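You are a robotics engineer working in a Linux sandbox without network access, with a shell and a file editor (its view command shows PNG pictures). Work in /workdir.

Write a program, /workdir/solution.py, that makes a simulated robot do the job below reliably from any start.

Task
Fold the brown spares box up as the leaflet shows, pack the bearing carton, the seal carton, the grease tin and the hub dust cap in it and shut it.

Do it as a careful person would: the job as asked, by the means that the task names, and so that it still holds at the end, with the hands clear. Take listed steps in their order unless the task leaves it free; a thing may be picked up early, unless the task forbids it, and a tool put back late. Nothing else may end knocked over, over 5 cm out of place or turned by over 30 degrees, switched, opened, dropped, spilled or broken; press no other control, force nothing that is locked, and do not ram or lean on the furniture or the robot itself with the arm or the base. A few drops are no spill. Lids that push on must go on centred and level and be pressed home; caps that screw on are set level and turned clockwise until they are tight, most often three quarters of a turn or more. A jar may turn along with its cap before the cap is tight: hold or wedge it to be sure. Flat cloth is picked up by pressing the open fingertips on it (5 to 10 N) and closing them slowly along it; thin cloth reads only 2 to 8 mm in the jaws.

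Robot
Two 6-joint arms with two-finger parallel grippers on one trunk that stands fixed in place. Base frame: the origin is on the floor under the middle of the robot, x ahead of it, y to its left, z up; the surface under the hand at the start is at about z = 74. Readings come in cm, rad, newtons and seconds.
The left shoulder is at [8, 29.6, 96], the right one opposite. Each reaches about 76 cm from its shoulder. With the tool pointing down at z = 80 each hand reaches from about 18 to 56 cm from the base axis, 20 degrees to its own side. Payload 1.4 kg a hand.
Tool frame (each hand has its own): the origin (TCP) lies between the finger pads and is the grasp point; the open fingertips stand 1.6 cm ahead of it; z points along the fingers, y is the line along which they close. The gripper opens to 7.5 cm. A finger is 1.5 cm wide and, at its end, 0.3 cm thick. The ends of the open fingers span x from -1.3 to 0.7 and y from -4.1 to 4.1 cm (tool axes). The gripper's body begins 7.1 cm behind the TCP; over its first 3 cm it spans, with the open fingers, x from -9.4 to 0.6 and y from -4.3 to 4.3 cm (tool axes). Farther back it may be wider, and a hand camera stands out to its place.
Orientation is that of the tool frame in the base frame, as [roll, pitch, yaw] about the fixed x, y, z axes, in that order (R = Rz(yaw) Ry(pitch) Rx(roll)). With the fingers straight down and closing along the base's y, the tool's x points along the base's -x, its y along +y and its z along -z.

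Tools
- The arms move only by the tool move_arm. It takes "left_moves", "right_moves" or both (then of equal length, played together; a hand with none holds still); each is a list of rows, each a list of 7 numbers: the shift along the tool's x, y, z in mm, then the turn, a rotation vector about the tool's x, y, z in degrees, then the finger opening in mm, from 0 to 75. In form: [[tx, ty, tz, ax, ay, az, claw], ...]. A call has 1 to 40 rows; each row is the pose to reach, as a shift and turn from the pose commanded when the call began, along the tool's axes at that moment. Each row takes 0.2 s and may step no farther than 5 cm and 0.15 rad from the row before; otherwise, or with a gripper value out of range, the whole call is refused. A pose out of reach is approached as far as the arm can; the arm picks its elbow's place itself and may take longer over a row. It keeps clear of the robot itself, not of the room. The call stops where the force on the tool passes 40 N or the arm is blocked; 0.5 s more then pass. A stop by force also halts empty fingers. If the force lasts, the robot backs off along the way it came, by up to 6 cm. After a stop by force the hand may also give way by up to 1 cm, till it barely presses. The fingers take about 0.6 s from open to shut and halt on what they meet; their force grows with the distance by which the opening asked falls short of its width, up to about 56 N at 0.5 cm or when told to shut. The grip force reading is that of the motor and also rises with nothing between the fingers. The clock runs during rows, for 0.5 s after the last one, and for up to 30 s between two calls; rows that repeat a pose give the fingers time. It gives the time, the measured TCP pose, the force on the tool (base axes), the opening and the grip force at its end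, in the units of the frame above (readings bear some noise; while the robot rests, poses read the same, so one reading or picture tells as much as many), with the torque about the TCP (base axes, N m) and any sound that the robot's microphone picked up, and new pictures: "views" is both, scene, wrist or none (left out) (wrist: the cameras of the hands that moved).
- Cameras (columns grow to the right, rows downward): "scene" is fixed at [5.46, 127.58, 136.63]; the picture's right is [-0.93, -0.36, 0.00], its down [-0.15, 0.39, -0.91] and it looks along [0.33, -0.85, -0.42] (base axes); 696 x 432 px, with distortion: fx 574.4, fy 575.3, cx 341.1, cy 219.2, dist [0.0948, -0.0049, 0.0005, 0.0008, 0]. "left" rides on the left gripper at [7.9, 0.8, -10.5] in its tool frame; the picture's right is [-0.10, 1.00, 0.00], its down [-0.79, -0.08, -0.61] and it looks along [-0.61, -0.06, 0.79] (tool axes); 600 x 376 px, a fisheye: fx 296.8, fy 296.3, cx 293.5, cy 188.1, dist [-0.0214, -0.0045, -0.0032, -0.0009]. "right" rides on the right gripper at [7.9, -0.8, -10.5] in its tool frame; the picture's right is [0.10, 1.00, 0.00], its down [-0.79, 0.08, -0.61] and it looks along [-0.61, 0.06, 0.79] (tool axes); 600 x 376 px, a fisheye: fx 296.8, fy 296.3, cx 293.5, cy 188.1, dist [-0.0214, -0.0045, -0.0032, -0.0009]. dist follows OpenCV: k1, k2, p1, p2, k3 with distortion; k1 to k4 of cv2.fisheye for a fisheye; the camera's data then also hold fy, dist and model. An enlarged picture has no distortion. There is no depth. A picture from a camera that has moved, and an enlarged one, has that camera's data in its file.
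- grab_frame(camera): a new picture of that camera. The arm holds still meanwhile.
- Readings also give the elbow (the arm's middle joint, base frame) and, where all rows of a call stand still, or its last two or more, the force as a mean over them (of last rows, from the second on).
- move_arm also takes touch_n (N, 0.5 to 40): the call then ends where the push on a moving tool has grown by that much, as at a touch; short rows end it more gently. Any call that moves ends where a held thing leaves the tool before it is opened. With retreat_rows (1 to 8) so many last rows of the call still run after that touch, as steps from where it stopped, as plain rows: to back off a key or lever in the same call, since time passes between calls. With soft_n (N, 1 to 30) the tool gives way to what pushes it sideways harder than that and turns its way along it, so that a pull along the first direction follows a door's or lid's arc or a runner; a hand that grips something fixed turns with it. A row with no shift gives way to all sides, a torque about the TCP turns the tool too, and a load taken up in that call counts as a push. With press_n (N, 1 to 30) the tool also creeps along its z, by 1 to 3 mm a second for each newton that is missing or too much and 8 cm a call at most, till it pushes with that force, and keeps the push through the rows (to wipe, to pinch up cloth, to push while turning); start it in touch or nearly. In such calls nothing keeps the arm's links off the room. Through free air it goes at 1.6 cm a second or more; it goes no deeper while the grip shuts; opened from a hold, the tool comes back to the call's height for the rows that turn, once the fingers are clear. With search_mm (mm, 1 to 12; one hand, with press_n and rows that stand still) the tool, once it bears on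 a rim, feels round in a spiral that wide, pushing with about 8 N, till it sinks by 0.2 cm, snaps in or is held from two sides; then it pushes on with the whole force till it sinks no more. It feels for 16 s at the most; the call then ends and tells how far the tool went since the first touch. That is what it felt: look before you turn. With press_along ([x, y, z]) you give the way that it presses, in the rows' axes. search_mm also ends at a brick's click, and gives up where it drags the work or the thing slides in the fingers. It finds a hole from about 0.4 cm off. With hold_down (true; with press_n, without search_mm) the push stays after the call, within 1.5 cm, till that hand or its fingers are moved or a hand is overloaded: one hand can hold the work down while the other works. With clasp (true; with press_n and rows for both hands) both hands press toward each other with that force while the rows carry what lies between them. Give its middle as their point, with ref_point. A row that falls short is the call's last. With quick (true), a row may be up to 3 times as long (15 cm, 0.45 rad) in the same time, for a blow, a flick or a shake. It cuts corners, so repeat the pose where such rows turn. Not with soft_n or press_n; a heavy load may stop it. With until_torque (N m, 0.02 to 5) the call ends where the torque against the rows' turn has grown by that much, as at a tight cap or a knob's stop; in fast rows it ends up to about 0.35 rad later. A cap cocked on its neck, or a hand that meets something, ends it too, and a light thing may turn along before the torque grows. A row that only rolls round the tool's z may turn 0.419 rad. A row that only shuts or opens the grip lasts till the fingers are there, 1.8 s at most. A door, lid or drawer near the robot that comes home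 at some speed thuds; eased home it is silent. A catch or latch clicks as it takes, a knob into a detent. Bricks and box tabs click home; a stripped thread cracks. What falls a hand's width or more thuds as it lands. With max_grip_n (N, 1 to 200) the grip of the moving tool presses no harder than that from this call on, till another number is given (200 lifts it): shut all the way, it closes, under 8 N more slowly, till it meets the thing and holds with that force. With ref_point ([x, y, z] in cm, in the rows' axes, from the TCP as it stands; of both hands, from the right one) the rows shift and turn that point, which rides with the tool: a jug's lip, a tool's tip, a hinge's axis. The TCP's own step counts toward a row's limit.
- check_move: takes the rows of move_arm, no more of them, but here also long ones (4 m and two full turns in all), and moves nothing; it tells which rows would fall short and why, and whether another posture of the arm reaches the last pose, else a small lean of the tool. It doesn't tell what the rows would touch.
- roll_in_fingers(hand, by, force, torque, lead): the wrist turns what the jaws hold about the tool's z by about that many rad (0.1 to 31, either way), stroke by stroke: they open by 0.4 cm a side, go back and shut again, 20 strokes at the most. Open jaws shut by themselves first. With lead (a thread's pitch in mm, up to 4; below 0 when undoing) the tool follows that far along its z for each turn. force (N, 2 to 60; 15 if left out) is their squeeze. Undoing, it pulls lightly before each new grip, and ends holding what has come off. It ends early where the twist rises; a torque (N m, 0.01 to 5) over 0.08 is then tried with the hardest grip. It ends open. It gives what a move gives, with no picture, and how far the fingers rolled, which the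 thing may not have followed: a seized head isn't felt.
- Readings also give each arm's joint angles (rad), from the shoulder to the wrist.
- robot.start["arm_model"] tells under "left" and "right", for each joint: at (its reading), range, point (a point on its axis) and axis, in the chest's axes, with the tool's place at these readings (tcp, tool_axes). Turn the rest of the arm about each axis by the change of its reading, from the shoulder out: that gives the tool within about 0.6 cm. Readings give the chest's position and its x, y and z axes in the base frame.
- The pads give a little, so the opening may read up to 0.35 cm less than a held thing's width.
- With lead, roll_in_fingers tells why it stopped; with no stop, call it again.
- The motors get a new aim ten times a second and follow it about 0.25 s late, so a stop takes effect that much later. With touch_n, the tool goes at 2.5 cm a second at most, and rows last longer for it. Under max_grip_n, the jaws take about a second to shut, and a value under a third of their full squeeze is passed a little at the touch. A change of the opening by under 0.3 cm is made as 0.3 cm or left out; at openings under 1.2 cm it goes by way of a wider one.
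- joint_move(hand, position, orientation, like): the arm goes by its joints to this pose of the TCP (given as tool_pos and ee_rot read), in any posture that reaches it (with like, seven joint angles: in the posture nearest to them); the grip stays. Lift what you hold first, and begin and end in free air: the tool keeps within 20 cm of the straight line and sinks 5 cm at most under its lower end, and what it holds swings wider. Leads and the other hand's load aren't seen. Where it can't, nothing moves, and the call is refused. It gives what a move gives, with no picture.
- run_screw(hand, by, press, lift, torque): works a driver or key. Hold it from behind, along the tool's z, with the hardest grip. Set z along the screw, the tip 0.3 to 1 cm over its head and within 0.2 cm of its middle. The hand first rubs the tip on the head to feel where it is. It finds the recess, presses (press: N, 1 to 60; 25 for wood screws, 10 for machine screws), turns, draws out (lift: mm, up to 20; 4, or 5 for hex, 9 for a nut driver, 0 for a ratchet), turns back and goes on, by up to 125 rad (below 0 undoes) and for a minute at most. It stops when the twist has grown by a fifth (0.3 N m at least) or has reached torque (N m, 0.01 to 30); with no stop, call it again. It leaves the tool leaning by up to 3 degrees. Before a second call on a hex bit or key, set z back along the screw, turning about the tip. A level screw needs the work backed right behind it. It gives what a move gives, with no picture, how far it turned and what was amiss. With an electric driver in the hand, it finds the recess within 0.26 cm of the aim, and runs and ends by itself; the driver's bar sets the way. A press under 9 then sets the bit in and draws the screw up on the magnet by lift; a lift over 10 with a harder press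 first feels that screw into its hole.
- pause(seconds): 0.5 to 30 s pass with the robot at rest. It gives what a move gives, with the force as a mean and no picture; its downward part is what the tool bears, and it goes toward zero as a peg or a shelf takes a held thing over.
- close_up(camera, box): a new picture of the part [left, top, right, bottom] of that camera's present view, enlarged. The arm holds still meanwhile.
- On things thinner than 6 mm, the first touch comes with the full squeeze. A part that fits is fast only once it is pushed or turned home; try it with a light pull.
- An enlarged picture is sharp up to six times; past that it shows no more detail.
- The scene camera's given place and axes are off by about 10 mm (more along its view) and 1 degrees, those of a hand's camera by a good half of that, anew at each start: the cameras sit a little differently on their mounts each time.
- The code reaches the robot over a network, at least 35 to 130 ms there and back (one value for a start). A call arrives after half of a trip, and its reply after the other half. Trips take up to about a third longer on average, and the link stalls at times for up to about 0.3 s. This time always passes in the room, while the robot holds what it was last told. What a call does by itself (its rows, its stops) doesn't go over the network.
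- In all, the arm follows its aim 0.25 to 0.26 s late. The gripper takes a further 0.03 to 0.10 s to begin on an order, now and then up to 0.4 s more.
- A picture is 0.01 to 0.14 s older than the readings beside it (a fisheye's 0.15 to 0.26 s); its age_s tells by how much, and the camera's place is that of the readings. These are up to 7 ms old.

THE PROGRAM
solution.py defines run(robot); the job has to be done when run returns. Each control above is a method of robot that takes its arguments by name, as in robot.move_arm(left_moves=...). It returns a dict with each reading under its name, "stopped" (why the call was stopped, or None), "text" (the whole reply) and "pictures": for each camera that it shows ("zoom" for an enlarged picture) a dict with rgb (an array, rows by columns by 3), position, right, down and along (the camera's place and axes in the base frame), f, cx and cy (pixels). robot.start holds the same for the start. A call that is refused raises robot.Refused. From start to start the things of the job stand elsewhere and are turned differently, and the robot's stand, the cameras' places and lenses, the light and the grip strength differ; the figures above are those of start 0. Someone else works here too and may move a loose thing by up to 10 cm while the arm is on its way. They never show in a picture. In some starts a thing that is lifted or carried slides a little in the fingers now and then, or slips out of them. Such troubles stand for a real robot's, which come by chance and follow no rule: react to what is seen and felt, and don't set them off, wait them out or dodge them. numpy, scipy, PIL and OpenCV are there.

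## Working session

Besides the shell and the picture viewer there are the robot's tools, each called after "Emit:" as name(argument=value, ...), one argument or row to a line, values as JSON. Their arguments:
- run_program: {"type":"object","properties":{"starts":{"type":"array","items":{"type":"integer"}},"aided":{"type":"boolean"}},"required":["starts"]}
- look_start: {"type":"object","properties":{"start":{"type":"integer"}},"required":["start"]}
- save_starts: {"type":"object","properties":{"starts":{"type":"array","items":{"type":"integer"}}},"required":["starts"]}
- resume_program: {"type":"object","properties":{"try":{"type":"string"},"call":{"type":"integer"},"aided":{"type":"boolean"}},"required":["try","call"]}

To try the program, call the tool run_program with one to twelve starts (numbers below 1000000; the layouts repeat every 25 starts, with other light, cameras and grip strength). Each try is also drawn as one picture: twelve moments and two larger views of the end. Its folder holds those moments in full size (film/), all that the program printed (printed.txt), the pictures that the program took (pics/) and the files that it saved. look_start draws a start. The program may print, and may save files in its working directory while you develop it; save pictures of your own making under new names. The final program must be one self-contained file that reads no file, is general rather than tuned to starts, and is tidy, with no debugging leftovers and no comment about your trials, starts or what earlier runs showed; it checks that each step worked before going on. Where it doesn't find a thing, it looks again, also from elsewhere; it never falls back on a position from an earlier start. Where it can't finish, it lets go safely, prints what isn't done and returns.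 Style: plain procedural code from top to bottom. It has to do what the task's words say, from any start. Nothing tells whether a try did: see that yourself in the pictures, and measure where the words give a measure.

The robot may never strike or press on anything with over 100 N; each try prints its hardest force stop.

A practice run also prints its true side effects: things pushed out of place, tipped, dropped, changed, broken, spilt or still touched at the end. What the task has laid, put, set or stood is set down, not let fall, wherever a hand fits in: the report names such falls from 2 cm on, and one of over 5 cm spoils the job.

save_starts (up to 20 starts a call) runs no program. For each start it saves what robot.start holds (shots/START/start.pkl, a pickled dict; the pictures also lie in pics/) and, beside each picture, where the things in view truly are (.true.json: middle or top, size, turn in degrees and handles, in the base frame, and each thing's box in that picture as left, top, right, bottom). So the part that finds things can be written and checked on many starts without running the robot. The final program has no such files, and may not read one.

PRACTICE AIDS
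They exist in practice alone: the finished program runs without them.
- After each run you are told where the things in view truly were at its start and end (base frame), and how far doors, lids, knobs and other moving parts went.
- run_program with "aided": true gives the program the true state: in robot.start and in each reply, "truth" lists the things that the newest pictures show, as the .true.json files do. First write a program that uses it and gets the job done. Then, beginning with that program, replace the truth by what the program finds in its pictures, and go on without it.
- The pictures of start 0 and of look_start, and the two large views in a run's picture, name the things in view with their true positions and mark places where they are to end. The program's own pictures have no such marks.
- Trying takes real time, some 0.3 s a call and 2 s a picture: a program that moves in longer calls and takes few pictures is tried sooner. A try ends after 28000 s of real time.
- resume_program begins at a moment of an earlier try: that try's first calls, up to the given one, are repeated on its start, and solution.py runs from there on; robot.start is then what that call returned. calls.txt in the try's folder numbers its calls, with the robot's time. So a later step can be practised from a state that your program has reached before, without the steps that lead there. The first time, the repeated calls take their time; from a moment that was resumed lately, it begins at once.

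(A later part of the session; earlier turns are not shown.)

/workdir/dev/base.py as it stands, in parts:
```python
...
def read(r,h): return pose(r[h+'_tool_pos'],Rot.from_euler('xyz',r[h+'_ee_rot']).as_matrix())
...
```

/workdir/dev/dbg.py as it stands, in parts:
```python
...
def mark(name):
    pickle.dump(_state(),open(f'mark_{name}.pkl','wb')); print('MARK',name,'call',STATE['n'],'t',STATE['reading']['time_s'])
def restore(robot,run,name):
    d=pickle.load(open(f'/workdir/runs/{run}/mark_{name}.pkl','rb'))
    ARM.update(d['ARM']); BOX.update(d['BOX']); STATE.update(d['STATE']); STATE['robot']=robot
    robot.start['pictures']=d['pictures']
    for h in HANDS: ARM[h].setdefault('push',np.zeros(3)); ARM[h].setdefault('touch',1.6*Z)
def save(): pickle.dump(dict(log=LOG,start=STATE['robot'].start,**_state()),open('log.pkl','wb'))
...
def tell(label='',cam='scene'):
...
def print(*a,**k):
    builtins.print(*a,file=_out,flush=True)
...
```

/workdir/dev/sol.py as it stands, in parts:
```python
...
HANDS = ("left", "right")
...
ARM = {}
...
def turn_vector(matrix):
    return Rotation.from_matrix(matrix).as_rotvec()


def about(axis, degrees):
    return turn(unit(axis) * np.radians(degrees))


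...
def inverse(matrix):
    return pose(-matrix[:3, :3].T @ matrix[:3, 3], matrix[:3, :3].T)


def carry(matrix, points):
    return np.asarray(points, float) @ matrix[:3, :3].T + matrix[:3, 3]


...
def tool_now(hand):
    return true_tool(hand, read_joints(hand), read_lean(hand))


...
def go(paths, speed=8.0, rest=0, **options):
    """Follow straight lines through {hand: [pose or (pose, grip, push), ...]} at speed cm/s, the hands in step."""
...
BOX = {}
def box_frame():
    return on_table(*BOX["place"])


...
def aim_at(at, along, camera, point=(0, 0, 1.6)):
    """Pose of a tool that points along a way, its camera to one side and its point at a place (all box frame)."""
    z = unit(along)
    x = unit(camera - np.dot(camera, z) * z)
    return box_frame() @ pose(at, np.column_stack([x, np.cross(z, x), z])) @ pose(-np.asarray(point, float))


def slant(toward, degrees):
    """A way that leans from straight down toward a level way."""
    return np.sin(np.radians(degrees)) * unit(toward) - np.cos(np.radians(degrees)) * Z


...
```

```bash
cd /workdir; for f in dev/build.sh dev/dry dev/dbg.py dev/o dev/z dev/zc dev/e2.py dev/e3.py dev/coll.py; do echo "=== $f"; cat $f; done
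```

```text
=== dev/build.sh
#!/bin/bash
# build.sh exp.py  -> solution.py with dev hooks ; build.sh final -> clean
cd /workdir
if [ "$1" = final ]; then cat src/*.py > solution.py; else cat src/*.py dev/dbg.py "$1" > solution.py; fi
python3 -m py_compile solution.py && cat src/*.py > dev/sol.py
=== dev/dry
#!/bin/bash
# dev/dry exp.py : build and dry-run
cd /workdir; dev/build.sh $1 && cd /tmp && DRY=1 python3 -c "
import runpy,types
g=runpy.run_path('/workdir/solution.py'); g['run'](types.SimpleNamespace(start={})); print('dry end t',round(g['run'].__globals__['STATE']['reading']['time_s']))" 2>&1 | uniq | grep -v 'end of its reach' | cut -c1-230 | tail -${2:-25}
=== dev/dbg.py

# ---- development hooks
import pickle, time
LOG=[]
_call=call
def call(name,**a):
    r=_call(name,**a)
    STATE['n']=STATE.get('n',0)+1
    LOG.append(dict(n=STATE['n'],name=name,args=a,r=r,aim={h:ARM[h]['aim'] for h in HANDS},cmd={h:ARM[h]['command'] for h in HANDS},tool={h:tool_now(h) for h in HANDS},cams={c:camera_now(c) for c in ('scene',)+HANDS} if 'mount' in ARM['right'] else None,box=pickle.loads(pickle.dumps(BOX))))
    return r
def _state():
    return dict(ARM=ARM,BOX=BOX,STATE={k:v for k,v in STATE.items() if k!='robot'},pictures=STATE['robot'].start['pictures'])
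def mark(name):
    pickle.dump(_state(),open(f'mark_{name}.pkl','wb')); print('MARK',name,'call',STATE['n'],'t',STATE['reading']['time_s'])
def restore(robot,run,name):
    d=pickle.load(open(f'/workdir/runs/{run}/mark_{name}.pkl','rb'))
    ARM.update(d['ARM']); BOX.update(d['BOX']); STATE.update(d['STATE']); STATE['robot']=robot
    robot.start['pictures']=d['pictures']
    for h in HANDS: ARM[h].setdefault('push',np.zeros(3)); ARM[h].setdefault('touch',1.6*Z)
def save(): pickle.dump(dict(log=LOG,start=STATE['robot'].start,**_state()),open('log.pkl','wb'))
SHORT={'right front ear':'RFe','left front ear':'LFe','right back ear':'RBe','left back ear':'LBe','right side':'R','left side':'L','front wall':'F','wall top':'top','inner wall':'inn','back wall':'B','lid':'lid','lid flap':'flap','left lid wing':'Lw','right lid wing':'Rw'}
def truth_line(r):
    t=r.get('truth') or []
    if isinstance(t,dict): t=t['things']
    o=[]
    for x in t:
        if x['name']=='brown spares box': o.insert(0,f"box {x['centre']} yaw {x['yaw']} tilt {x['tilt']}")
        elif x['name'][17:] in SHORT and abs(x['now'])>0.4: o.append(f"{SHORT[x['name'][17:]]}={x['now']:.0f}")
    return ' '.join(o)
def tell(label='',cam='scene'):
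    r=call('grab_frame',camera=cam); R=STATE['reading']
    F=inverse(box_frame()); f=lambda v:np.round(v,1).tolist()
    def one(h):
        q=read_joints(h); tau=STIFFNESS*(joint_angles(h,ARM[h]['command'])-q); w=np.array([1/.5,1/1.4,1/.9,1/.12,1/.09,1/.09])
        force=np.linalg.lstsq(leverage(h,q,ARM[h]['touch'])*w[:,None],tau*w,rcond=None)[0]
        T=F@tool_now(h)
        return f"{h[0]} tip {np.round(carry(T,ARM[h]['touch']),2).tolist()} rot {f(np.degrees(turn_vector(T[:3,:3]@(F@ARM[h]['aim'])[:3,:3].T)))} push {f(F[:3,:3]@force)} Fz {R[h+'_wrist_force'][2]} o {R[h+'_opening']} g {R[h+'_finger_force']}"
    print(f"[{STATE['n']}] {label}: {truth_line(r)} |",*[one(h) for h in HANDS if tool_now(h)[2,3]<92])
    return r

import builtins
_out=open('out.txt','w')
def print(*a,**k):
    builtins.print(*a,file=_out,flush=True)
_play=play
def play(tracks,**o):
    ok=_play(tracks,**o)
    if not ok and STATE.get('strict',True): raise Failed('cut short')
    return ok
def peek(hand,at,r=2.0):
    """zoom round a box-frame point"""
    return enlarge(hand,carry(box_frame(),[np.add(at,[a,b,c]) for a in(-r,r) for b in(-r,r) for c in (-r/2,r/2)]))
import os,sys
sys.path.insert(0,'/workdir/dev')
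import coll
DRY=os.environ.get('DRY')
def audit(tracks):
    n=max(map(len,tracks.values())); worst={}
    def note(k,v):
        if v<worst.get(k[0],(1e9,))[0]: worst[k[0]]=(round(float(v),2),k[1])
    for i in range(0,n):
        c={}
        for h in HANDS:
            q,g=(tracks[h][min(i,len(tracks[h])-1)][:2] if h in tracks else (ARM[h]['q'],ARM[h]['grip']))
            c[h]=a=coll.capsules(globals(),h,q,g/10)
            if h in tracks:
                m=np.minimum(q-JOINT_RANGE[:,0],JOINT_RANGE[:,1]-q); note(('slack',f'{h[0]} J{m.argmin()+1} row{i}/{n}'),m.min())
                d=coll.platform(a); note(('body',f'{h[0]} {coll.NAMES[a[3][d.argmin()]]} row{i}/{n}'),d.min())
                w=true_tool(h,q,0)@inverse(chain(h,q)[0]); d=np.minimum(carry(w,a[0])[:,2],carry(w,a[1])[:,2])-a[2]-TABLE; d[a[3]==0]=99
                note(('table',f'{h[0]} {coll.NAMES[a[3][d.argmin()]]} row{i}/{n}'),d.min())
        d=coll.arm_arm(c['left'],c['right']); a,b=np.unravel_index(d.argmin(),d.shape)
        note(('arms',f"{coll.NAMES[c['left'][3][a]]}-{coll.NAMES[c['right'][3][b]]} row{i}/{n}"),d.min())
    bad={k:v for k,v in worst.items() if v[0]<dict(slack=0.08,body=3,table=0.5,arms=3)[k]}
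    if bad:
        f=sys._getframe(1); where=[]
        while f:
            if f.f_code.co_name not in('play','go','swing','<module>','audit') and 'solution' in f.f_code.co_filename: where.append(f'{f.f_code.co_name}:{f.f_lineno}')
            f=f.f_back
        print('  ! '+' '.join(where[:2]),bad)
_play2=play
def play(tracks,**o):
    if DRY: audit(tracks)
    return _play2(tracks,**o)
if DRY:
    print=builtins.print
    def call(name,**a):
        R=dict(STATE['reading'],stopped=None,text='')
        for h in HANDS:
            T=chain(h,ARM[h]['q'])[0]
            R.update({h+'_tool_pos':T[:3,3],h+'_ee_rot':Rotation.from_matrix(T[:3,:3]).as_euler('xyz'),h+'_opening':ARM[h]['grip']/10})
        R['time_s']=R['time_s']+0.6+0.2*len(a.get('left_moves') or a.get('right_moves') or [])
        STATE['reading']=R; return R
    tell=peek=mark=save=sight_blank=lambda *a,**k:None
=== dev/o
#!/bin/bash
for d in $(ls -dt /workdir/runs/* | head -${1:-1} | tac); do echo $d; cut -c1-250 $d/out.txt; done
=== dev/z
#!/usr/bin/env python3
# dev/z [cols] [scale] [first] [last] [kind]: montage of pictures of the last run
import sys,glob,os,pickle,numpy as np,cv2
sys.path.insert(0,'/workdir/dev')
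a=sys.argv[1:]+[None]*6
d=max(glob.glob('/workdir/runs/*'),key=os.path.getmtime) if not a[5] else glob.glob('/workdir/runs/'+a[5]+'*')[0]
L=pickle.load(open(d+'/log.pkl','rb'))['log']
cols=int(a[0] or 4); W=int(a[1] or 400); kind=a[4] or 'zoom'
ims=[]
for e in L:
    if not(int(a[2] or 0)<=e['n']<=int(a[3] or 9999)): continue
    for k,p in (e['r'].get('pictures') or {}).items():
        if k in kind.split(','):
            im=p['rgb']; s=min(W/im.shape[1],W*.75/im.shape[0]); im=cv2.resize(im,None,fx=s,fy=s,interpolation=cv2.INTER_AREA)
            im=np.ascontiguousarray(im); cv2.putText(im,str(e['n']),(3,14),0,0.5,(255,255,0),1); ims.append(im)
h=max(i.shape[0] for i in ims); w=max(i.shape[1] for i in ims); rows=(len(ims)+cols-1)//cols
o=np.zeros((h*rows,w*cols,3),np.uint8)
for k,i in enumerate(ims): o[h*(k//cols):h*(k//cols)+i.shape[0],w*(k%cols):w*(k%cols)+i.shape[1]]=i
cv2.imwrite('/tmp/a.png',o[...,::-1]); print(len(ims),o.shape)
=== dev/zc
#!/usr/bin/env python3
# dev/zc cols first last [halfwidth cm] [x y z box frame] : crops of scene pictures round the box, last run
import sys,glob,os,pickle,numpy as np,cv2
sys.path.insert(0,'/workdir/dev')
from sol import *
a=sys.argv[1:]
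d=max(glob.glob('/workdir/runs/*'),key=os.path.getmtime)
L=pickle.load(open(d+'/log.pkl','rb'))['log']
cols=int(a[0]); r=float(a[3]) if len(a)>3 else 20; at=[float(v) for v in a[4:7]] if len(a)>4 else [0,0,4]
ims=[]; W=1320//cols
for e in L:
    if not(int(a[1])<=e['n']<=int(a[2])): continue
    p=(e['r'].get('pictures') or {}).get('scene')
    if p is None: continue
    P=carry(on_table(*e['box']['place']),at); C=e['cams']['scene']
    u,v=project(p,C,P); s=p['f']*r/np.linalg.norm(P-C[:3,3])
    k=W/(2*s); M=np.array([[k,0,W/2-k*u],[0,k,W*.375-k*v]])
    im=cv2.warpAffine(p['rgb'],M,(W,int(W*.75)),flags=cv2.INTER_CUBIC); cv2.putText(im,str(e['n']),(3,14),0,0.5,(255,255,0),1); ims.append(im)
h,w=ims[0].shape[:2]; rows=(len(ims)+cols-1)//cols
o=np.zeros((h*rows,w*cols,3),np.uint8)
for k,i in enumerate(ims): o[h*(k//cols):h*(k//cols)+h,w*(k%cols):w*(k%cols)+w]=i
cv2.imwrite('/tmp/a.png',o[...,::-1]); print(len(ims),o.shape)
=== dev/e2.py
def run(robot):
    restore(robot,'026_start8','a')
    BOX['place']=np.array([45.4,4.2,-152])
    try:
        def G(a,r=1.3):
            w=about(Y,-a)@X
            return aim_at(np.array([8.65,0,.15])+r*w,-w,-Y)
        go({'left':[(ARM['left']['aim'],0,0*Z),raised(ARM['left']['aim'],10)],'right':[raised(ARM['right']['aim'],0),raised(ARM['right']['aim'],12)]})
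        swing({'right':rest_pose('right')})
        swing({'left':raised(G(42,8),4)},dict(left=30))
        go({'left':[G(42,7),G(42)]},speed=5,rest=1); tell('around')
        go({'left':[(G(42),0)]},speed=10,rest=3,max_grip_n=20); tell('grip')
        for a in (90,110,130,148):
            go({'left':[(G(b),0,-4*Z) for b in np.linspace(ARM['left'].get('a',42),a,6)[1:]]},speed=6); tell(f'at {a}')
            s=0.66*(a-15)
            go({'left':[(G(b),0,-4*Z) for b in np.linspace(a,s+10,6)[1:]]+[(G(s+10),40,0*Z)]},speed=6,rest=2); tell(f'  free {s+10}')
            go({'left':[(G(s+10),0)]},speed=10,rest=3); ARM['left']['a']=s+10
        go({'left':[(G(s+10),40,0*Z),G(s+10,8)]},speed=6,rest=2); call('pause',seconds=30); tell('later')
        mark('a')
    finally: save()
=== dev/e3.py
def reach_pose(hand, tip):
    return hand_pose(hand, tip, np.clip(2.5 * (np.linalg.norm(tip[:2] - [6, 30 * SIDE[hand]]) - 42), 0, 60))
def drag(goal, spots):
    begin = BOX['place'].copy(); way = np.array(goal) - begin; way[2] = wrap(way[2])
    at = lambda hand, s: carry(on_table(*(begin + s * way)), [*spots[hand], 0.3])
    for hand in HANDS: ARM[hand]['touch'] = 1.6 * Z
    swing({hand: reach_pose(hand, at(hand, 0) + 5 * Z) for hand in HANDS}, dict(left=0, right=0))
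    paths = {}
    for hand in HANDS:
        paths[hand] = [reach_pose(hand, at(hand, 0)), (reach_pose(hand, at(hand, 0)), 0, -6 * Z)]
        for s in np.linspace(0, 1, 9)[1:]:
            paths[hand].append((reach_pose(hand, at(hand, s)), 0, -6 * Z + 2.8 * unit(at(hand, s + 0.01) - at(hand, s))))
        paths[hand] += [(reach_pose(hand, at(hand, 1)), 0, -6 * Z), (reach_pose(hand, at(hand, 1)), 0, 0 * Z), reach_pose(hand, at(hand, 1) + 8 * Z)]
    go(paths, speed=7)
    BOX['place'] = begin + way
    STATE['blank moved'] = True
def run(robot):
    restore(robot,'020_start8','a')
    try:
        drag([36,6,215],dict(left=(0,-13),right=(0,26))); tell('dragged')
        swing({'left':hand_pose('left',[30,12,92],10),'right':rest_pose('right')},dict(left=75),rest=2)
        print(sight_blank('left'),BOX)
        def P(z,t,o=7.5,x=6.8):
            return aim_at([x,0,z],slant(X,t),-Y,[0,o/2+0.1,1.6])
        def touch(o): ARM['left']['touch']=np.array([0,o/2+0.1,1.6])
        def see(l): tell(l); peek('left',[13.5,0,0.5],1.5)
        swing({'left':P(5,-5)},{'left':75}); go({'left':[P(1.5,-5)]}); mark('a')
        touch(5)
        go({'left':[P(0.6,-4.5),(P(0.5,-4),75,-22*Z)]},speed=3,rest=1); see('down')
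        touch(7)
        go({'left':[(P(0.3+max(0,-t-2.5)*.12,t,o,14.1-o if o<7.3 else 6.8),10*o-3) for t,o in ((-4,7.2),(-3,7.0),(-2,6.8),(-1,6.7))]},speed=4,rest=2,max_grip_n=16); see('squeeze')
        for t in (4,12,20,30,40):
            o=opening('left'); touch(o)
            go({'left':[(P(0.3,t,o,13.95-o-t*.008),0)]},speed=4,rest=0); see(f'{t}')
        mark('b')
    finally: save()
=== dev/coll.py
"""capsule model of the arms (dev only)"""
import numpy as np
def capsules(S,hand,q,o):
    T,ax=S['chain'](hand,q); carry=S['carry']; h=o/2
    c=lambda p:carry(T,p)
    W=c([-4.4,0,-16.63]); out=ax[4][1]*S['SIDE'][hand]
    caps=[]
    for s in(-1,1):
        caps+=[(c([0,s*(h+.3),1.0]),c([-0.6,s*(h+1),-6]),0.7,0),(c([-4.4,s*(h+.4),-2.6]),c([-8.4,s*(h+1),-5.2]),1.0,1)]
    for x in(-0.8,-8): caps.append((c([x,-4,-7.8]),c([x,4,-7.8]),1.3,2))
    caps+=[(c([-4.4,0,-9]),W,3.0,3),(c([0,0,-11]),c([8.3,0,-11.5]),1.8,4),(W,W+6*out,4.0,5),(W,ax[3][0],3.2,6),(ax[3][0],ax[2][0],3.8,7),(ax[2][0],ax[1][0],4.8,8)]
    return np.array([k[0] for k in caps]),np.array([k[1] for k in caps]),np.array([k[2] for k in caps]),np.array([k[3] for k in caps])
NAMES='tip plate rail motor camera housing link fore upper'.split()
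def pts(c,n=7):
    s=np.linspace(0,1,n)[None,:,None]
    return c[0][:,None]*(1-s)+c[1][:,None]*s
def arm_arm(a,b):
    A,B=pts(a),pts(b)
    return np.linalg.norm(A[:,None,:,None]-B[None,:,None,:],axis=-1).min((2,3))-a[2][:,None]-b[2][None]
def platform(a,front=15.5,top=89.5,low=83):
    A=pts(a)[:-1]
    d=np.stack([np.maximum(A[...,0]-front,0),np.maximum(np.abs(A[...,1])-48,0),np.maximum(np.maximum(A[...,2]-top,low-A[...,2]),0)],-1)
    return np.linalg.norm(d,axis=-1).min(1)-a[2][:-1]
```

```bash
cd /workdir; for f in dev/vk.py dev/t5.py dev/e4.py; do echo "=== $f"; cat $f; done; ls runs; ls start0 start0/pics; nproc
```

```text
=== dev/vk.py
"""vectorised feasibility (dev only)"""
import numpy as np
from sol import JOINT_RANGE
def margin(s,P,R,o=1.0):
    """P (...,3) tcp, R (...,3,3); returns score (>0 ok): min of scaled joint slack, platform, table"""
    c=lambda p:P+R@np.array(p,float)
    W=c([-4.4,0,-16.63]); w=W-[6,30*s,96]; sw=np.arctan2(w[...,1],w[...,0]); cs,sn=np.cos(sw),np.sin(sw)
    b=lambda v:np.stack([cs*v[...,0]+sn*v[...,1],-sn*v[...,0]+cs*v[...,1],v[...,2]],-1)
    w,x,z=b(w),b(R[...,0]),b(R[...,2]); link=z*[1,0,1]; link/=np.linalg.norm(link,axis=-1,keepdims=True)
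    r=w-7.4*link-[2,0,0]; U,F=26.4,np.hypot(24.5,6)
    cb=(r[...,0]**2+r[...,2]**2-U*U-F*F)/(2*U*F); bend=np.arccos(np.clip(cb,-1,1))
    q2=np.arctan2(r[...,0],r[...,2])-np.arctan2(F*np.sin(bend),U+F*np.cos(bend)); q3=bend+np.arctan2(6,24.5)
    q4=np.arctan2(link[...,0],link[...,2])%(2*np.pi)-q2-q3
    x0=np.stack([link[...,2],0*q2,-link[...,0]],-1)
    q=np.stack([-s*sw,q2,q3,q4,np.pi/2+s*np.arcsin(np.clip(z[...,1],-1,1)),-s*np.arctan2((x*np.cross(z,x0)).sum(-1),(x*x0).sum(-1))],-1)
    sl=np.minimum(q-JOINT_RANGE[:,0],JOINT_RANGE[:,1]-q).min(-1)
    lw=np.stack([cs*link[...,0],sn*link[...,0],link[...,2]],-1)
    pts=[(W,3.5),(W-7.4*lw,3.5),(c([8.3,0,-11.5]),1.8),(c([-4.4,0,-10]),3)]+[(c([a,d,-7.8]),1.3) for a in(-.8,-8) for d in(-4,4)]
    pl=np.min([np.hypot(np.maximum(p[...,0]-15.5,0),np.maximum(p[...,2]-89.5,0))-k for p,k in pts],0)
    tb=np.min([p[...,2]-74-k for p,k in pts],0)
    return np.minimum(np.minimum((sl-0.05)*25,pl-2),(tb-0.3)*5)
=== dev/t5.py
from sol import *
from vk import margin
import itertools,pickle
# name: crease point, inward n, half range along crease
OPS=dict(R=((8.65,0),(-1,0),5),L=((-8.65,0),(1,0),5),inn=((0,-14.8),(0,1),2),Rw=((8.17,25),(-1,0),2),Lw=((-8.17,25),(1,0),2),flap=((0,31.75),(0,-1),4))
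xs,ys,yaws=np.arange(24,54,2.),np.arange(-20,36,3.),np.arange(130,231,10.)
G=np.array([g for g in itertools.product(xs,ys,yaws) if (lambda o:o[:,0].min()>13 and o[:,0].max()<63 and abs(o[:,1]).max()<48)(carry(on_table(*g),np.c_[OUTLINE,0*OUTLINE[:,0]]))])
print(len(G))
F=np.array([on_table(*g) for g in G]); res={}
for name,(p,n,hr) in OPS.items():
    p=np.r_[p,.15]; n=np.r_[n,0.]; best=np.full(len(G),-99.); arg=[None]*len(G)
    for s,sg,psi,d in itertools.product((1,-1),(1,-1),(-30,-15,0,15,30),(-hr,0,hr)):
        c=sg*np.cross(Z,n); T=[]
        for a,r,ps in [(40,3.5,psi),(60,3.5,psi),(90,3.5,psi),(120,3.5,psi),(135,3.5,psi),(150,3.5,psi),(86,0,psi),(130,0,psi)]:
            w=-np.cos(np.radians(a))*n+np.sin(np.radians(a))*Z
            z=-w*np.cos(np.radians(ps))+c*np.sin(np.radians(ps)); x=unit(-c+(c@z)*z)
            at=p+d*c+r*w+(0 if r else -2*n+2.5*Z*np.sin(np.radians(a-86)))
            T.append(pose(at,np.column_stack([x,np.cross(z,x),z]))@pose(-1.6*Z))
        A=F[:,None]@np.array(T)[None]
        m=margin(s,A[...,:3,3],A[...,:3,:3]).min(1)
        for i in np.nonzero(m>best)[0]: arg[i]=(s,sg,psi,d)
        best=np.maximum(best,m)
    res[name]=(best,arg); i=best.argmax(); print(name,(best>1).sum(),G[i],round(best[i],1),arg[i])
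for combo in [('R','L'),('R','L','inn'),('Rw','Lw'),('Rw','Lw','flap'),('R','inn'),('L','inn'),('Rw','flap'),('Lw','flap'),('R','Rw'),('L','Lw'),('R','Rw','inn'),('R','Rw','flap'),('L','Lw','flap'),('L','Lw','inn')]:
    m=np.min([res[k][0] for k in combo],0); print(combo,[(G[i].tolist(),round(float(m[i]),1)) for i in np.argsort(-m)[:3]],[res[k][1][m.argmax()] for k in combo])
pickle.dump((G,res),open('/tmp/res.pkl','wb'))
=== dev/e4.py
import sys; sys.path.insert(0,'/workdir/dev')
import coll
def run(robot):
    restore(robot,'012_start8','cal')
    S=globals(); rng=np.random.default_rng(1); data=[]
    def rnd(h,near):
        while True:
            tip=[rng.uniform(14,32),rng.uniform(-15,40)*SIDE[h],rng.uniform(74,86)] if near else [rng.uniform(25,55),rng.uniform(-8,16)*SIDE[h],rng.uniform(74,88)]
            T=hand_pose(h,tip,rng.uniform(-15,55),rng.uniform(-45,45),rng.uniform(-110,110))
            if slack(joint_angles(h,T))>0.1 and np.linalg.norm(T[:2,3]-[6,30*SIDE[h]])>14: return T
    for k in range(420):
        near=k%3==0
        while True:
            goal={h:rnd(h,near) for h in HANDS}
            if near: goal[HANDS[k%2]]=ARM[HANDS[k%2]]['command']
            q0={h:joint_angles(h,ARM[h]['command']) for h in HANDS}; q1={h:joint_angles(h,goal[h]) for h in HANDS}
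            c={h:coll.capsules(S,h,q1[h],7.5) for h in HANDS}
            d=min(coll.platform(c[h]).min() for h in HANDS) if near else coll.arm_arm(c['left'],c['right']).min()
            if d<-1: break
        shares=np.r_[np.linspace(0.1,0.5,5),np.linspace(0.5,1,36)[1:]]
        qs={h:[q0[h]+s*(q1[h]-q0[h]) for s in shares] for h in HANDS}
        moves={}
        for h in HANDS:
            sh=[inverse(ARM[h]['command'])@chain(h,q)[0] for q in qs[h]]
            moves[h+'_moves']=[[*map(float,10*s[:3,3]),*map(float,np.degrees(turn_vector(s[:3,:3]))),75.] for s in sh]
        try: r=robot.check_move(**moves)
        except robot.Refused as e: print('refused',e); continue
        data.append((qs,r['text']))
        if k<4: print(r['text'][:1500])
    pickle.dump(data,open('data.pkl','wb'))
003_start1
004_start0
005_start18
006_start1
007_start5
008_start5
009_start8
010_start8
011_start13
011_start18
011_start22
012_start8
013_start8
014_start8
015_start8
016_start8
017_start8
018_start8
019_start8
020_start8
021_start8
022_start8
023_start8
024_start8
025_start8
026_start8
start0:
pics

start0/pics:
000_left.json
000_left.png
000_right.json
000_right.png
000_scene.json
000_scene.png
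2
```

View /workdir/start0/pics/000_scene.png

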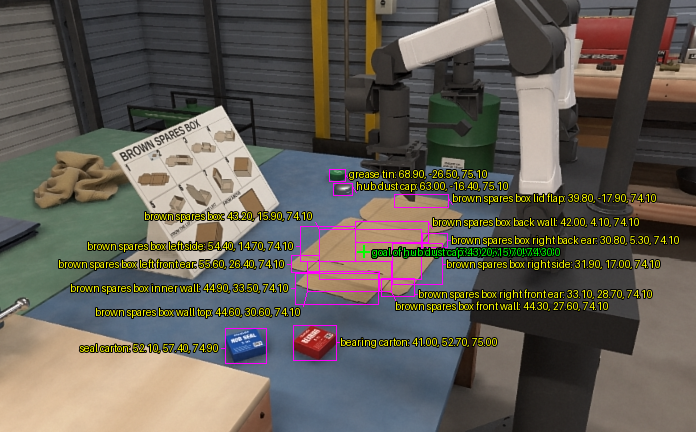

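```bash
cd /workdir; ls shots/8 shots/8/pics; python3 -c "
import json
d=json.load(open('shots/8/pics/000_scene.true.json'))
t=d['things'] if isinstance(d,dict) else d
if isinstance(d,dict): print({k:v for k,v in d.items() if k!='things'})
for x in t: print(x)
"; ls runs/026_start8; cat runs/026_start8/printed.txt | head -30
```

```text
shots/8:
pics
start.pkl

shots/8/pics:
000_left.json
000_left.png
000_left.true.json
000_right.json
000_right.png
000_right.true.json
000_scene.json
000_scene.png
000_scene.true.json
{'time_s': 0.0}
{'name': 'brown spares box', 'centre': [44.7, 5.0, 74.1], 'size': [17.3, 18.3, 0.3], 'yaw': 176.0, 'tilt': 0, 'foot_top_z': [74.0, 74.3], 'box': [279, 258, 424, 308]}
{'name': 'bearing carton', 'centre': [57.9, 33.8, 75.0], 'size': [5.4, 5.4, 2.0], 'yaw': -130.0, 'tilt': 0, 'foot_top_z': [74.0, 76.0], 'box': [143, 306, 192, 342]}
{'name': 'brown spares box inside', 'top': [44.7, 4.8, 74.3], 'size': [14.6, 14.6], 'yaw': 176.0}
{'name': 'seal carton', 'centre': [35.3, 32.0, 74.9], 'size': [5.6, 5.6, 1.8], 'yaw': -110.0, 'tilt': 0, 'foot_top_z': [74.0, 75.8], 'box': [290, 332, 356, 376]}
{'name': 'grease tin', 'centre': [41.4, -41.4, 75.1], 'size': [5.0, 5.0, 2.1], 'yaw': 3.0, 'tilt': 0, 'foot_top_z': [74.0, 76.1], 'box': [441, 214, 464, 228]}
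{'name': 'hub dust cap', 'centre': [50.4, -45.9, 75.1], 'size': [5.0, 5.0, 2.2], 'yaw': -155.0, 'tilt': 0, 'foot_top_z': [74.0, 76.2], 'box': [412, 208, 433, 220]}
{'name': 'brown spares box right back ear', 'centre': [32.5, -5.9, 74.1], 'handles': [[32.8, -8.2, 74.1]], 'moves': 'turns', 'axis': [-1.0, 0.07, 0.0], 'pivot': [32.7, -3.0, 74.1], 'now': 0.0, 'shut_open': [90.0, 0.0], 'box': [424, 265, 459, 280]}
{'name': 'brown spares box right lid wing', 'centre': [32.7, -17.7, 74.1], 'handles': [[31.0, -18.8, 74.1]], 'moves': 'turns', 'axis': [0.07, 1.0, 0.0], 'pivot': [34.8, -17.5, 74.1], 'now': 0.0, 'shut_open': [90.0, 0.0], 'box': [434, 244, 484, 266]}
{'name': 'brown spares box back wall', 'centre': [43.8, -6.8, 74.1], 'moves': 'turns', 'axis': [-1.0, 0.07, 0.0], 'pivot': [44.0, -4.2, 74.1], 'now': -0.0, 'shut_open': [90.0, 0.0], 'box': [339, 251, 435, 274]}
{'name': 'brown spares box lid', 'centre': [43.0, -18.1, 74.1], 'moves': 'turns', 'axis': [-1.0, 0.07, 0.0], 'pivot': [43.6, -9.5, 74.1], 'now': 0.0, 'shut_open': [90.0, 0.0], 'box': [355, 234, 466, 265]}
{'name': 'brown spares box right side', 'centre': [33.4, 5.8, 74.1], 'moves': 'turns', 'axis': [0.07, 1.0, 0.0], 'pivot': [36.1, 5.6, 74.1], 'now': 0.0, 'shut_open': [90.0, 0.0], 'box': [373, 274, 452, 315]}
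{'name': 'brown spares box lid flap', 'centre': [42.2, -28.9, 74.1], 'handles': [[42.1, -30.4, 74.1]], 'moves': 'turns', 'axis': [-1.0, 0.07, 0.0], 'pivot': [42.3, -26.7, 74.1], 'now': 0.0, 'shut_open': [90.0, 0.0], 'box': [397, 230, 466, 243]}
{'name': 'brown spares box left lid wing', 'centre': [53.2, -19.2, 74.1], 'handles': [[54.7, -20.6, 74.1]], 'moves': 'turns', 'axis': [-0.07, -1.0, 0.0], 'pivot': [51.2, -18.7, 74.1], 'now': 0.0, 'shut_open': [90.0, 0.0], 'box': [348, 233, 392, 252]}
{'name': 'brown spares box left back ear', 'centre': [55.1, -7.6, 74.1], 'handles': [[53.9, -9.8, 74.1]], 'moves': 'turns', 'axis': [-1.0, 0.07, 0.0], 'pivot': [55.4, -4.7, 74.1], 'now': 0.0, 'shut_open': [90.0, 0.0], 'box': [315, 248, 351, 258]}
{'name': 'brown spares box right front ear', 'centre': [34.3, 17.5, 74.1], 'handles': [[34.9, 19.7, 74.1]], 'moves': 'turns', 'axis': [1.0, -0.07, 0.0], 'pivot': [34.0, 14.6, 74.1], 'now': -0.0, 'shut_open': [90.0, 0.0], 'box': [355, 307, 405, 329]}
{'name': 'brown spares box left side', 'centre': [56.0, 4.1, 74.1], 'moves': 'turns', 'axis': [-0.07, -1.0, 0.0], 'pivot': [53.3, 4.3, 74.1], 'now': 0.0, 'shut_open': [90.0, 0.0], 'box': [254, 254, 336, 287]}
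calls.txt
film
film.png
log.pkl
mark_a.pkl
out.txt
pics
printed.txt
solution.py
```

```bash
cd /workdir; for r in 022 024 026; do echo "== $r"; awk '/^def run\(/{p=1} p' runs/${r}_start8/solution.py | cut -c1-200; cut -c1-230 runs/${r}_start8/out.txt; done
```

```text
== 022
def run(robot):
    restore(robot,'021_start8','b')
    try:
        def P(z,t,o=7.5,x=6.8):
            return aim_at([x,0,z],slant(X,t),-Y,[0,o/2+0.1,1.6])
        def touch(o): ARM['left']['touch']=np.array([0,o/2+0.1,1.6])
        touch(7)
        go({'left':[(P(0.3,40,5.2,8.5),52,-6*Z),(P(0.3,40,7.5,8.3),75,-6*Z)]},speed=5,rest=2); tell('open')
        call('pause',seconds=10); tell('later')
        go({'left':[(P(0.3,-2,7.5,8.1),75,-6*Z)]},speed=8,rest=1); tell('back')
        touch(5)
        go({'left':[(P(0.3,-2,5.5,8.1),55,-20*Z)]},speed=4,rest=1,max_grip_n=20); tell('5.5')
        for o,t in ((4.5,0),(3.5,5),(2,5),(0,0),(0,12),(0,24),(0,40)):
            touch(o)
            go({'left':[(P(0.3,t,o,8.3),10*o,-15*Z)]},speed=3,rest=1); tell(f'{o} {t}')
        go({'left':[(P(0.5,40,2,8.0),20,0*Z)]},speed=4,rest=1); tell('open')
        go({'left':[(P(0.5,15,5,6.5),50)]},speed=4,rest=1); tell('open')
        go({'left':[(P(8,0,7.5,5),75)]},speed=8,rest=1); tell('up')
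        call('pause',seconds=30); tell('later')
        mark('a')
    finally: save()
[92] open: box [37.0, 5.9, 74.1] yaw -157.0 tilt 0 R=16 top=0 | l tip [9.08, 0.01, 0.5] rot [-0.1, -1.6, 0.9] push [0.0, -0.0, -7.0] Fz 3.8 o 7.46 g 0.1
[94] later: box [37.0, 5.9, 74.1] yaw -157.0 tilt 0 R=16 top=0 | l tip [9.1, 0.02, 0.51] rot [-0.1, -1.3, 0.7] push [-0.2, 0.2, -6.3] Fz 4.3 o 7.46 g 0.1
[96] back: box [37.0, 5.9, 74.1] yaw -157.0 tilt 0 R=16 top=0 | l tip [9.36, -0.03, 0.36] rot [-0.5, -1.0, -0.7] push [-1.7, 0.4, -7.0] Fz 4.3 o 7.48 g 0.0
[98] 5.5: box [36.8, 5.8, 74.1] yaw -157.0 tilt 0 R=16 top=0 | l tip [9.44, -0.09, 0.14] rot [-0.4, -1.6, -0.1] push [-2.2, -1.0, -21.5] Fz 20.8 o 5.47 g 0.0
[100] 4.5 0: box [36.7, 5.8, 74.1] yaw -157.0 tilt 0 R=20 top=0 | l tip [9.53, -0.07, 0.27] rot [-0.5, -2.2, -0.2] push [-1.4, -0.8, -17.6] Fz 15.2 o 4.78 g 15.1
[102] 3.5 5: box [36.8, 5.8, 74.1] yaw -157.0 tilt 0 R=26 top=0 | l tip [10.01, -0.09, 0.43] rot [-0.5, -3.2, 0.0] push [-1.7, -0.6, -16.6] Fz 17.4 o 4.52 g 16.9
[104] 2 5: box [36.8, 5.8, 74.1] yaw -157.0 tilt 0 R=28 top=0 | l tip [10.67, -0.08, 0.56] rot [-0.7, -4.5, -0.0] push [-2.7, -0.7, -16.7] Fz 16.6 o 4.52 g 16.8
[106] 0 0: box [36.8, 5.8, 74.1] yaw -157.0 tilt 0 R=25 top=0 | l tip [11.67, -0.03, 0.63] rot [-0.3, -6.2, 0.2] push [-4.6, -0.3, -17.1] Fz 15.7 o 4.52 g 16.9
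[108] 0 12: box [36.8, 5.8, 74.1] yaw -157.0 tilt 0 R=36 top=0 | l tip [11.36, -0.04, 1.04] rot [-0.8, -5.3, 0.0] push [-3.9, -0.1, -13.1] Fz 19.6 o 4.52 g 16.9
[110] 0 24: box [36.8, 5.8, 74.1] yaw -157.0 tilt 0 R=48 top=0 | l tip [11.01, -0.04, 1.48] rot [-0.8, -4.8, -0.0] push [-4.6, 0.3, -12.2] Fz 18.9 o 4.52 g 16.1
[112] 0 40: box [36.8, 5.8, 74.1] yaw -156.0 tilt 0 R=64 top=0 | l tip [10.46, -0.07, 2.02] rot [-1.7, -4.5, 0.5] push [-4.5, 0.7, -14.3] Fz 20.1 o 4.35 g 16.4
[114] open: box [37.1, 6.0, 74.1] yaw -156.0 tilt 0 R=67 top=0 | l tip [10.47, -0.07, 3.45] rot [-2.1, -3.6, 1.1] push [-0.3, 0.1, -4.2] Fz 2.7 o 2.62 g 4.6
[116] open: box [37.7, 6.2, 74.2] yaw -157.0 tilt 0 R=21 top=0 | l tip [9.46, -0.32, 1.15] rot [-0.9, -1.1, -0.0] push [-0.9, 0.3, -1.7] Fz -0.9 o 5.0 g 0.7
[118] up: box [37.6, 6.2, 74.1] yaw -156.0 tilt 0 R=26 top=0 | l tip [8.99, -0.17, 7.91] rot [-0.6, -0.2, -0.2] push [-0.3, -0.0, 1.8] Fz -1.1 o 7.46 g 0.0
[120] later: box [37.6, 6.2, 74.1] yaw -156.0 tilt 0 R=26 top=0 | l tip [9.13, -0.24, 8.01] rot [-0.7, -0.1, -0.2] push [-0.3, 0.0, 1.5] Fz -1.8 o 7.46 g 0.0
MARK a call 120 t 218.7
== 024
def run(robot):
    restore(robot,'022_start8','a')
    BOX['place']+=[0.5,0.25,1]
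    try:
        def H(z): return aim_at([-5,-12,z],slant(Y,15),X)
        def R(a,r=4.2):
            a=np.radians(a)
            return aim_at([8.65+r*np.cos(a)+.45*np.sin(a),6,max(0.5,.15+r*np.sin(a)-.45*np.cos(a))],slant(-X,38),-Y)
        ARM['left']['touch']=1.6*Z
        C=lambda z,d: pose(d*X)@aim_at([0,8,z],slant(-X,10),-Y)
        swing({'left':C(5,0)},dict(left=0)); go({'left':[C(.3,0),(C(.3,0),0,-6*Z),(C(.3,0),0,-6*Z+3*X),C(.3,8),(C(.3,8),0,0*Z),C(8,8)]},speed=6)
        t=[x for x in tell('moved')['truth'] if x['name']=='brown spares box'][0]; BOX['place']=np.array([t['centre'][0]+.8,t['centre'][1]-.1,t['yaw']])
        swing({'left':H(6),'right':raised(R(10,8),6)},dict(left=0,right=0))
        go({'left':[H(0.3),(H(0.3),0,-22*Z)],'right':[R(3,8)]},speed=5)
        go({'right':[R(10)]},speed=4); tell('under')
        for a in (50,70,90,115,140,165):
            go({'right':[R(b) for b in np.arange(10,a+1,5)]},speed=6); tell(f'at {a}')
            go({'right':[R(b) for b in np.arange(a,9,-5)]},speed=8); tell(f'   after')
        mark('a')
    finally: save()
the left hand is at the end of its reach [ 0.74  1.5   0.24  1.36  1.73 -0.46]
the left hand is at the end of its reach [ 0.73  1.5   0.24  1.36  1.73 -0.47]
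the left hand is at the end of its reach [ 0.72  1.5   0.24  1.35  1.73 -0.49]
the left hand is at the end of its reach [ 0.72  1.5   0.24  1.35  1.73 -0.49]
the left hand is at the end of its reach [ 0.72  1.48  0.24  1.37  1.73 -0.49]
the left hand is at the end of its reach [ 0.72  1.46  0.24  1.39  1.73 -0.49]
the left hand is at the end of its reach [ 0.72  1.44  0.24  1.41  1.73 -0.49]
the left hand is at the end of its reach [ 0.72  1.42  0.24  1.43  1.73 -0.49]
the left hand is at the end of its reach [ 0.72  1.4   0.24  1.45  1.73 -0.49]
the left hand is at the end of its reach [ 0.71  1.38  0.24  1.47  1.73 -0.49]
the left hand is at the end of its reach [ 0.71  1.36  0.24  1.49  1.73 -0.49]
[123] moved: box [39.9, 8.2, 74.1] yaw -155.0 tilt 0 R=26 | l tip [-3.82, 4.22, 2.51] rot [-10.7, -6.3, 0.2] push [-0.0, -0.0, 1.6] Fz -2.1 o 0.0 g 16.4
a move was cut short: ["right hand out of reach, approached as far as the arm can: row 4 (row 4: the arm would meet the robot's body; short by 1.0 cm and 0.0 rad)"]
== 026
def run(robot):
    restore(robot,'022_start8','a')
    BOX['place']+=[0.5,0.25,1]
    try:
        def H(z): return aim_at([-5,-12,z],slant(Y,15),X)
        def R(a,r=4.2):
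            a=np.radians(a)
            return aim_at([8.65+r*np.cos(a)+.45*np.sin(a),6,max(0.5,.15+r*np.sin(a)-.45*np.cos(a))],slant(-X,36),-Y)
        ARM['left']['touch']=1.6*Z
        C=lambda z,d: pose(d*np.array([1,-.3,0]))@hand_pose('left',carry(box_frame(),[0,7,z]),20)
        swing({'left':C(5,0)},dict(left=0)); go({'left':[C(.3,0),(C(.3,0),0,-6*Z),(C(.3,0),0,-6*Z+3*X),C(.3,9),(C(.3,9),0,0*Z),C(8,9)]},speed=6)
        if DRY: BOX['place']+=[8,-2.4,0]
        else: t=[x for x in tell('moved')['truth'] if x['name']=='brown spares box'][0]; BOX['place']=np.array([t['centre'][0]+.8,t['centre'][1]-.1,t['yaw']])
        swing({'left':H(6),'right':raised(R(10,8),6)},dict(left=0,right=0))
        go({'left':[H(0.3),(H(0.3),0,-22*Z)],'right':[R(3,7)]},speed=5)
        go({'right':[R(10)]},speed=4); tell('under')
        for a in (50,70,90,115,140,165):
            go({'right':[R(b) for b in np.arange(10,a+1,5)]},speed=6); tell(f'at {a}')
            go({'right':[R(b) for b in np.arange(a,9,-5)]},speed=8); tell(f'   after')
        mark('a')
    finally: save()
[123] moved: box [43.5, 4.3, 74.1] yaw -155.0 tilt 0 R=26 | l tip [-7.42, 12.76, 7.12] rot [-0.6, -0.3, 0.3] push [1.1, -1.3, 5.8] Fz -2.9 o 0.0 g 16.4
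[127] under: box [43.5, 4.3, 74.2] yaw -155.0 tilt 0 top=0 R=26 | l tip [-4.63, -12.24, 0.1] rot [-0.6, -0.6, 0.2] push [0.2, 1.0, -22.7] Fz 25.3 o 0.0 g 16.3 r tip [12.78, 5.98, 0.56] rot [0.1, 0.3, 0.0] push [-1.0, -1.0, -2.7] F
[129] at 50: box [43.5, 4.3, 74.3] yaw -155.0 tilt 1 F=1 top=0 R=38 LFe=1 B=-1 | l tip [-4.63, -12.23, 0.09] rot [-0.5, -0.6, 0.2] push [0.2, 1.0, -22.6] Fz 24.9 o 0.0 g 15.8 r tip [12.58, 5.92, 2.38] rot [0.1, -2.0, 0.2] push [5.
[131]    after: box [43.5, 4.3, 74.2] yaw -155.0 tilt 0 top=1 R=34 LFe=1 B=-0 | l tip [-4.64, -12.24, 0.09] rot [-0.5, -0.7, 0.3] push [0.2, 1.0, -22.7] Fz 25.3 o 0.0 g 16.2 r tip [13.37, 5.97, 0.15] rot [0.2, -1.0, 0.2] push [-3.
[133] at 70: box [43.5, 4.3, 74.3] yaw -155.0 tilt 1 F=1 top=1 R=43 LFe=1 B=-1 | l tip [-4.63, -12.23, 0.09] rot [-0.5, -0.7, 0.3] push [0.2, 0.9, -22.7] Fz 25.8 o 0.0 g 16.0 r tip [12.29, 5.82, 2.69] rot [-0.1, -3.5, 1.1] push [3
[135]    after: box [43.5, 4.3, 74.2] yaw -155.0 tilt 0 top=1 R=34 LFe=1 | l tip [-4.63, -12.22, 0.09] rot [-0.4, -0.7, 0.3] push [0.2, 0.9, -22.7] Fz 24.7 o 0.0 g 15.9 r tip [13.39, 6.03, 0.07] rot [0.1, -1.2, 0.2] push [-4.0, -1
[137] at 90: box [43.6, 4.3, 74.1] yaw -155.0 tilt 0 top=1 R=51 LFe=1 | l tip [-4.63, -12.2, 0.09] rot [-0.4, -0.8, 0.4] push [0.2, 0.9, -22.8] Fz 24.5 o 0.0 g 16.2 r tip [11.58, 5.99, 2.8] rot [0.4, -4.8, 0.9] push [-2.4, -0.4, -
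[139]    after: box [43.6, 4.3, 74.2] yaw -155.0 tilt 0 top=1 R=34 LFe=1 B=-0 | l tip [-4.64, -12.2, 0.09] rot [-0.3, -0.8, 0.4] push [0.2, 0.9, -22.9] Fz 24.7 o 0.0 g 16.4 r tip [13.4, 6.09, 0.13] rot [0.1, -0.9, -0.0] push [-4.4
[141] at 115: box [43.8, 4.3, 74.1] yaw -154.0 tilt 0 top=1 R=66 LFe=1 | l tip [-4.67, -12.17, 0.09] rot [-0.3, -0.8, 0.7] push [0.2, 0.8, -22.8] Fz 25.1 o 0.0 g 16.1 r tip [9.79, 5.94, 2.5] rot [0.4, -5.1, 0.9] push [-2.0, -0.1, 
[143]    after: box [43.9, 4.3, 74.2] yaw -154.0 tilt 0 top=1 R=35 LFe=1 B=-0 | l tip [-4.67, -12.18, 0.09] rot [-0.2, -0.8, 0.7] push [0.3, 0.8, -22.8] Fz 25.2 o 0.0 g 15.8 r tip [13.37, 6.05, 0.18] rot [0.2, -1.1, 0.1] push [-4.
[145] at 140: box [44.2, 4.3, 74.2] yaw -153.0 tilt 0 R=74 top=1 LFe=1 | l tip [-4.71, -12.13, 0.09] rot [-0.1, -0.8, 0.9] push [0.3, 0.8, -22.9] Fz 25.0 o 0.0 g 16.4 r tip [8.41, 5.83, 1.42] rot [0.2, -5.7, 1.8] push [-4.9, -0.7,
[147]    after: box [44.2, 4.3, 74.2] yaw -153.0 tilt 0 top=1 R=38 LFe=1 RFe=0 B=-0 | l tip [-4.71, -12.11, 0.1] rot [0.0, -0.8, 0.9] push [0.3, 0.7, -22.8] Fz 24.7 o 0.0 g 16.1 r tip [13.32, 6.1, 0.09] rot [-0.0, -1.0, 0.1] push 
[149] at 165: box [44.5, 4.3, 74.1] yaw -152.0 tilt 0 R=76 top=1 LFe=1 RFe=0 | l tip [-4.77, -12.09, 0.07] rot [0.1, -0.7, 0.9] push [0.3, 0.6, -22.7] Fz 24.2 o 0.0 g 16.0 r tip [7.74, 5.77, 0.45] rot [0.1, -5.9, 1.9] push [-8.2, 
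[151]    after: box [44.6, 4.3, 74.2] yaw -152.0 tilt 0 top=1 R=41 LFe=1 RFe=1 B=-0 | l tip [-4.77, -12.07, 0.08] rot [0.2, -0.8, 1.0] push [0.3, 0.6, -23.0] Fz 25.4 o 0.0 g 15.9 r tip [13.35, 6.13, 0.11] rot [0.1, -0.9, -0.2] pus
MARK a call 151 t 292.5
```

```bash
cd /workdir; cat > dev/e2.py <<'EOF'
def run(robot):
    restore(robot,'026_start8','a')
    BOX['place']=np.array([45.4,4.2,-152])
    try:
        F=box_frame()[:3,:3]
        def R(a,f,r=4.3):
            w=about(Y,-a)@X; n=about(Y,-a)@Z
            at=np.array([8.65,3,.15])+r*w-.4*n; at[2]=max(at[2],.5)
            return (aim_at(at,slant(-X,36),-Y),0,F@n*f)
        s=41
        def need(a): return max(0,0.45*np.radians(min(a-s+4,.34*a+14))/.043)
        def angle():
            p=carry(inverse(box_frame())@tool_now('right'),1.6*Z)-[8.65,0,.15]
            r=np.hypot(p[0],p[2]); return round(np.degrees(np.arctan2(p[2],p[0])+.4/r),1),round(r,2)
        go({'right':[R(20,0,4.8),R(30,0)]},speed=5)
        for a in (90,110,125,140,155):
            go({'right':[R(b,need(b)) for b in np.linspace(s-5,a,12)]},speed=6); tell(f'at {a} {angle()}')
            s=0.66*(a-15)
            go({'right':[R(b,need(b)*(b>s)) for b in np.linspace(a,s-15,8)]},speed=8); tell(f'   after')
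        mark('a')
    finally: save()
EOF
sed -i 's/cut -c1-250/cut -c1-${W:-300}/' dev/o
python3 - <<'EOF'
import re
s=open('/workdir/dev/dbg.py').read()
s=s.replace("""        return f"{h[0]} tip {np.round(carry(T,ARM[h]['touch']),2).tolist()} rot {f(np.degrees(turn_vector(T[:3,:3]@(F@ARM[h]['aim'])[:3,:3].T)))} push {f(F[:3,:3]@force)} Fz {R[h+'_wrist_force'][2]} o {R[h+'_opening']} g {R[h+'_finger_force']}\"""","""        g=lambda v,n:' '.join(f'{x:.{n}f}' for x in v)
        return f"{h[0]} tip({g(carry(T,ARM[h]['touch']),2)}) rot({g(np.degrees(turn_vector(T[:3,:3]@(F@ARM[h]['aim'])[:3,:3].T)),0)}) F({g(F[:3,:3]@force,0)}) o{R[h+'_opening']} g{R[h+'_finger_force']:.0f}\"""")
s=s.replace("""def tell(label='',cam='scene'):""","""def tell(label='',who=HANDS,cam='scene'):""").replace("for h in HANDS if tool_now(h)[2,3]<92])","for h in HANDS if h in who and tool_now(h)[2,3]<92])")
s=s.replace("""f"box {x['centre']} yaw {x['yaw']} tilt {x['tilt']}")""","""f"box {x['centre'][0]},{x['centre'][1]},{x['yaw']:.0f}"+(f" tilt {x['tilt']}" if x['tilt'] else ''))""").replace("abs(x['now'])>0.4","abs(x['now'])>1.5")
open('/workdir/dev/dbg.py','w').write(s)
EOF
sed -i "s/tell(f'at {a} {angle()}')/tell(f'at {a} {angle()}','right')/; s/tell(f'   after')/tell(f'   after','')/" dev/e2.py
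dev/dry dev/e2.py
```

```text
dry end t 320
```

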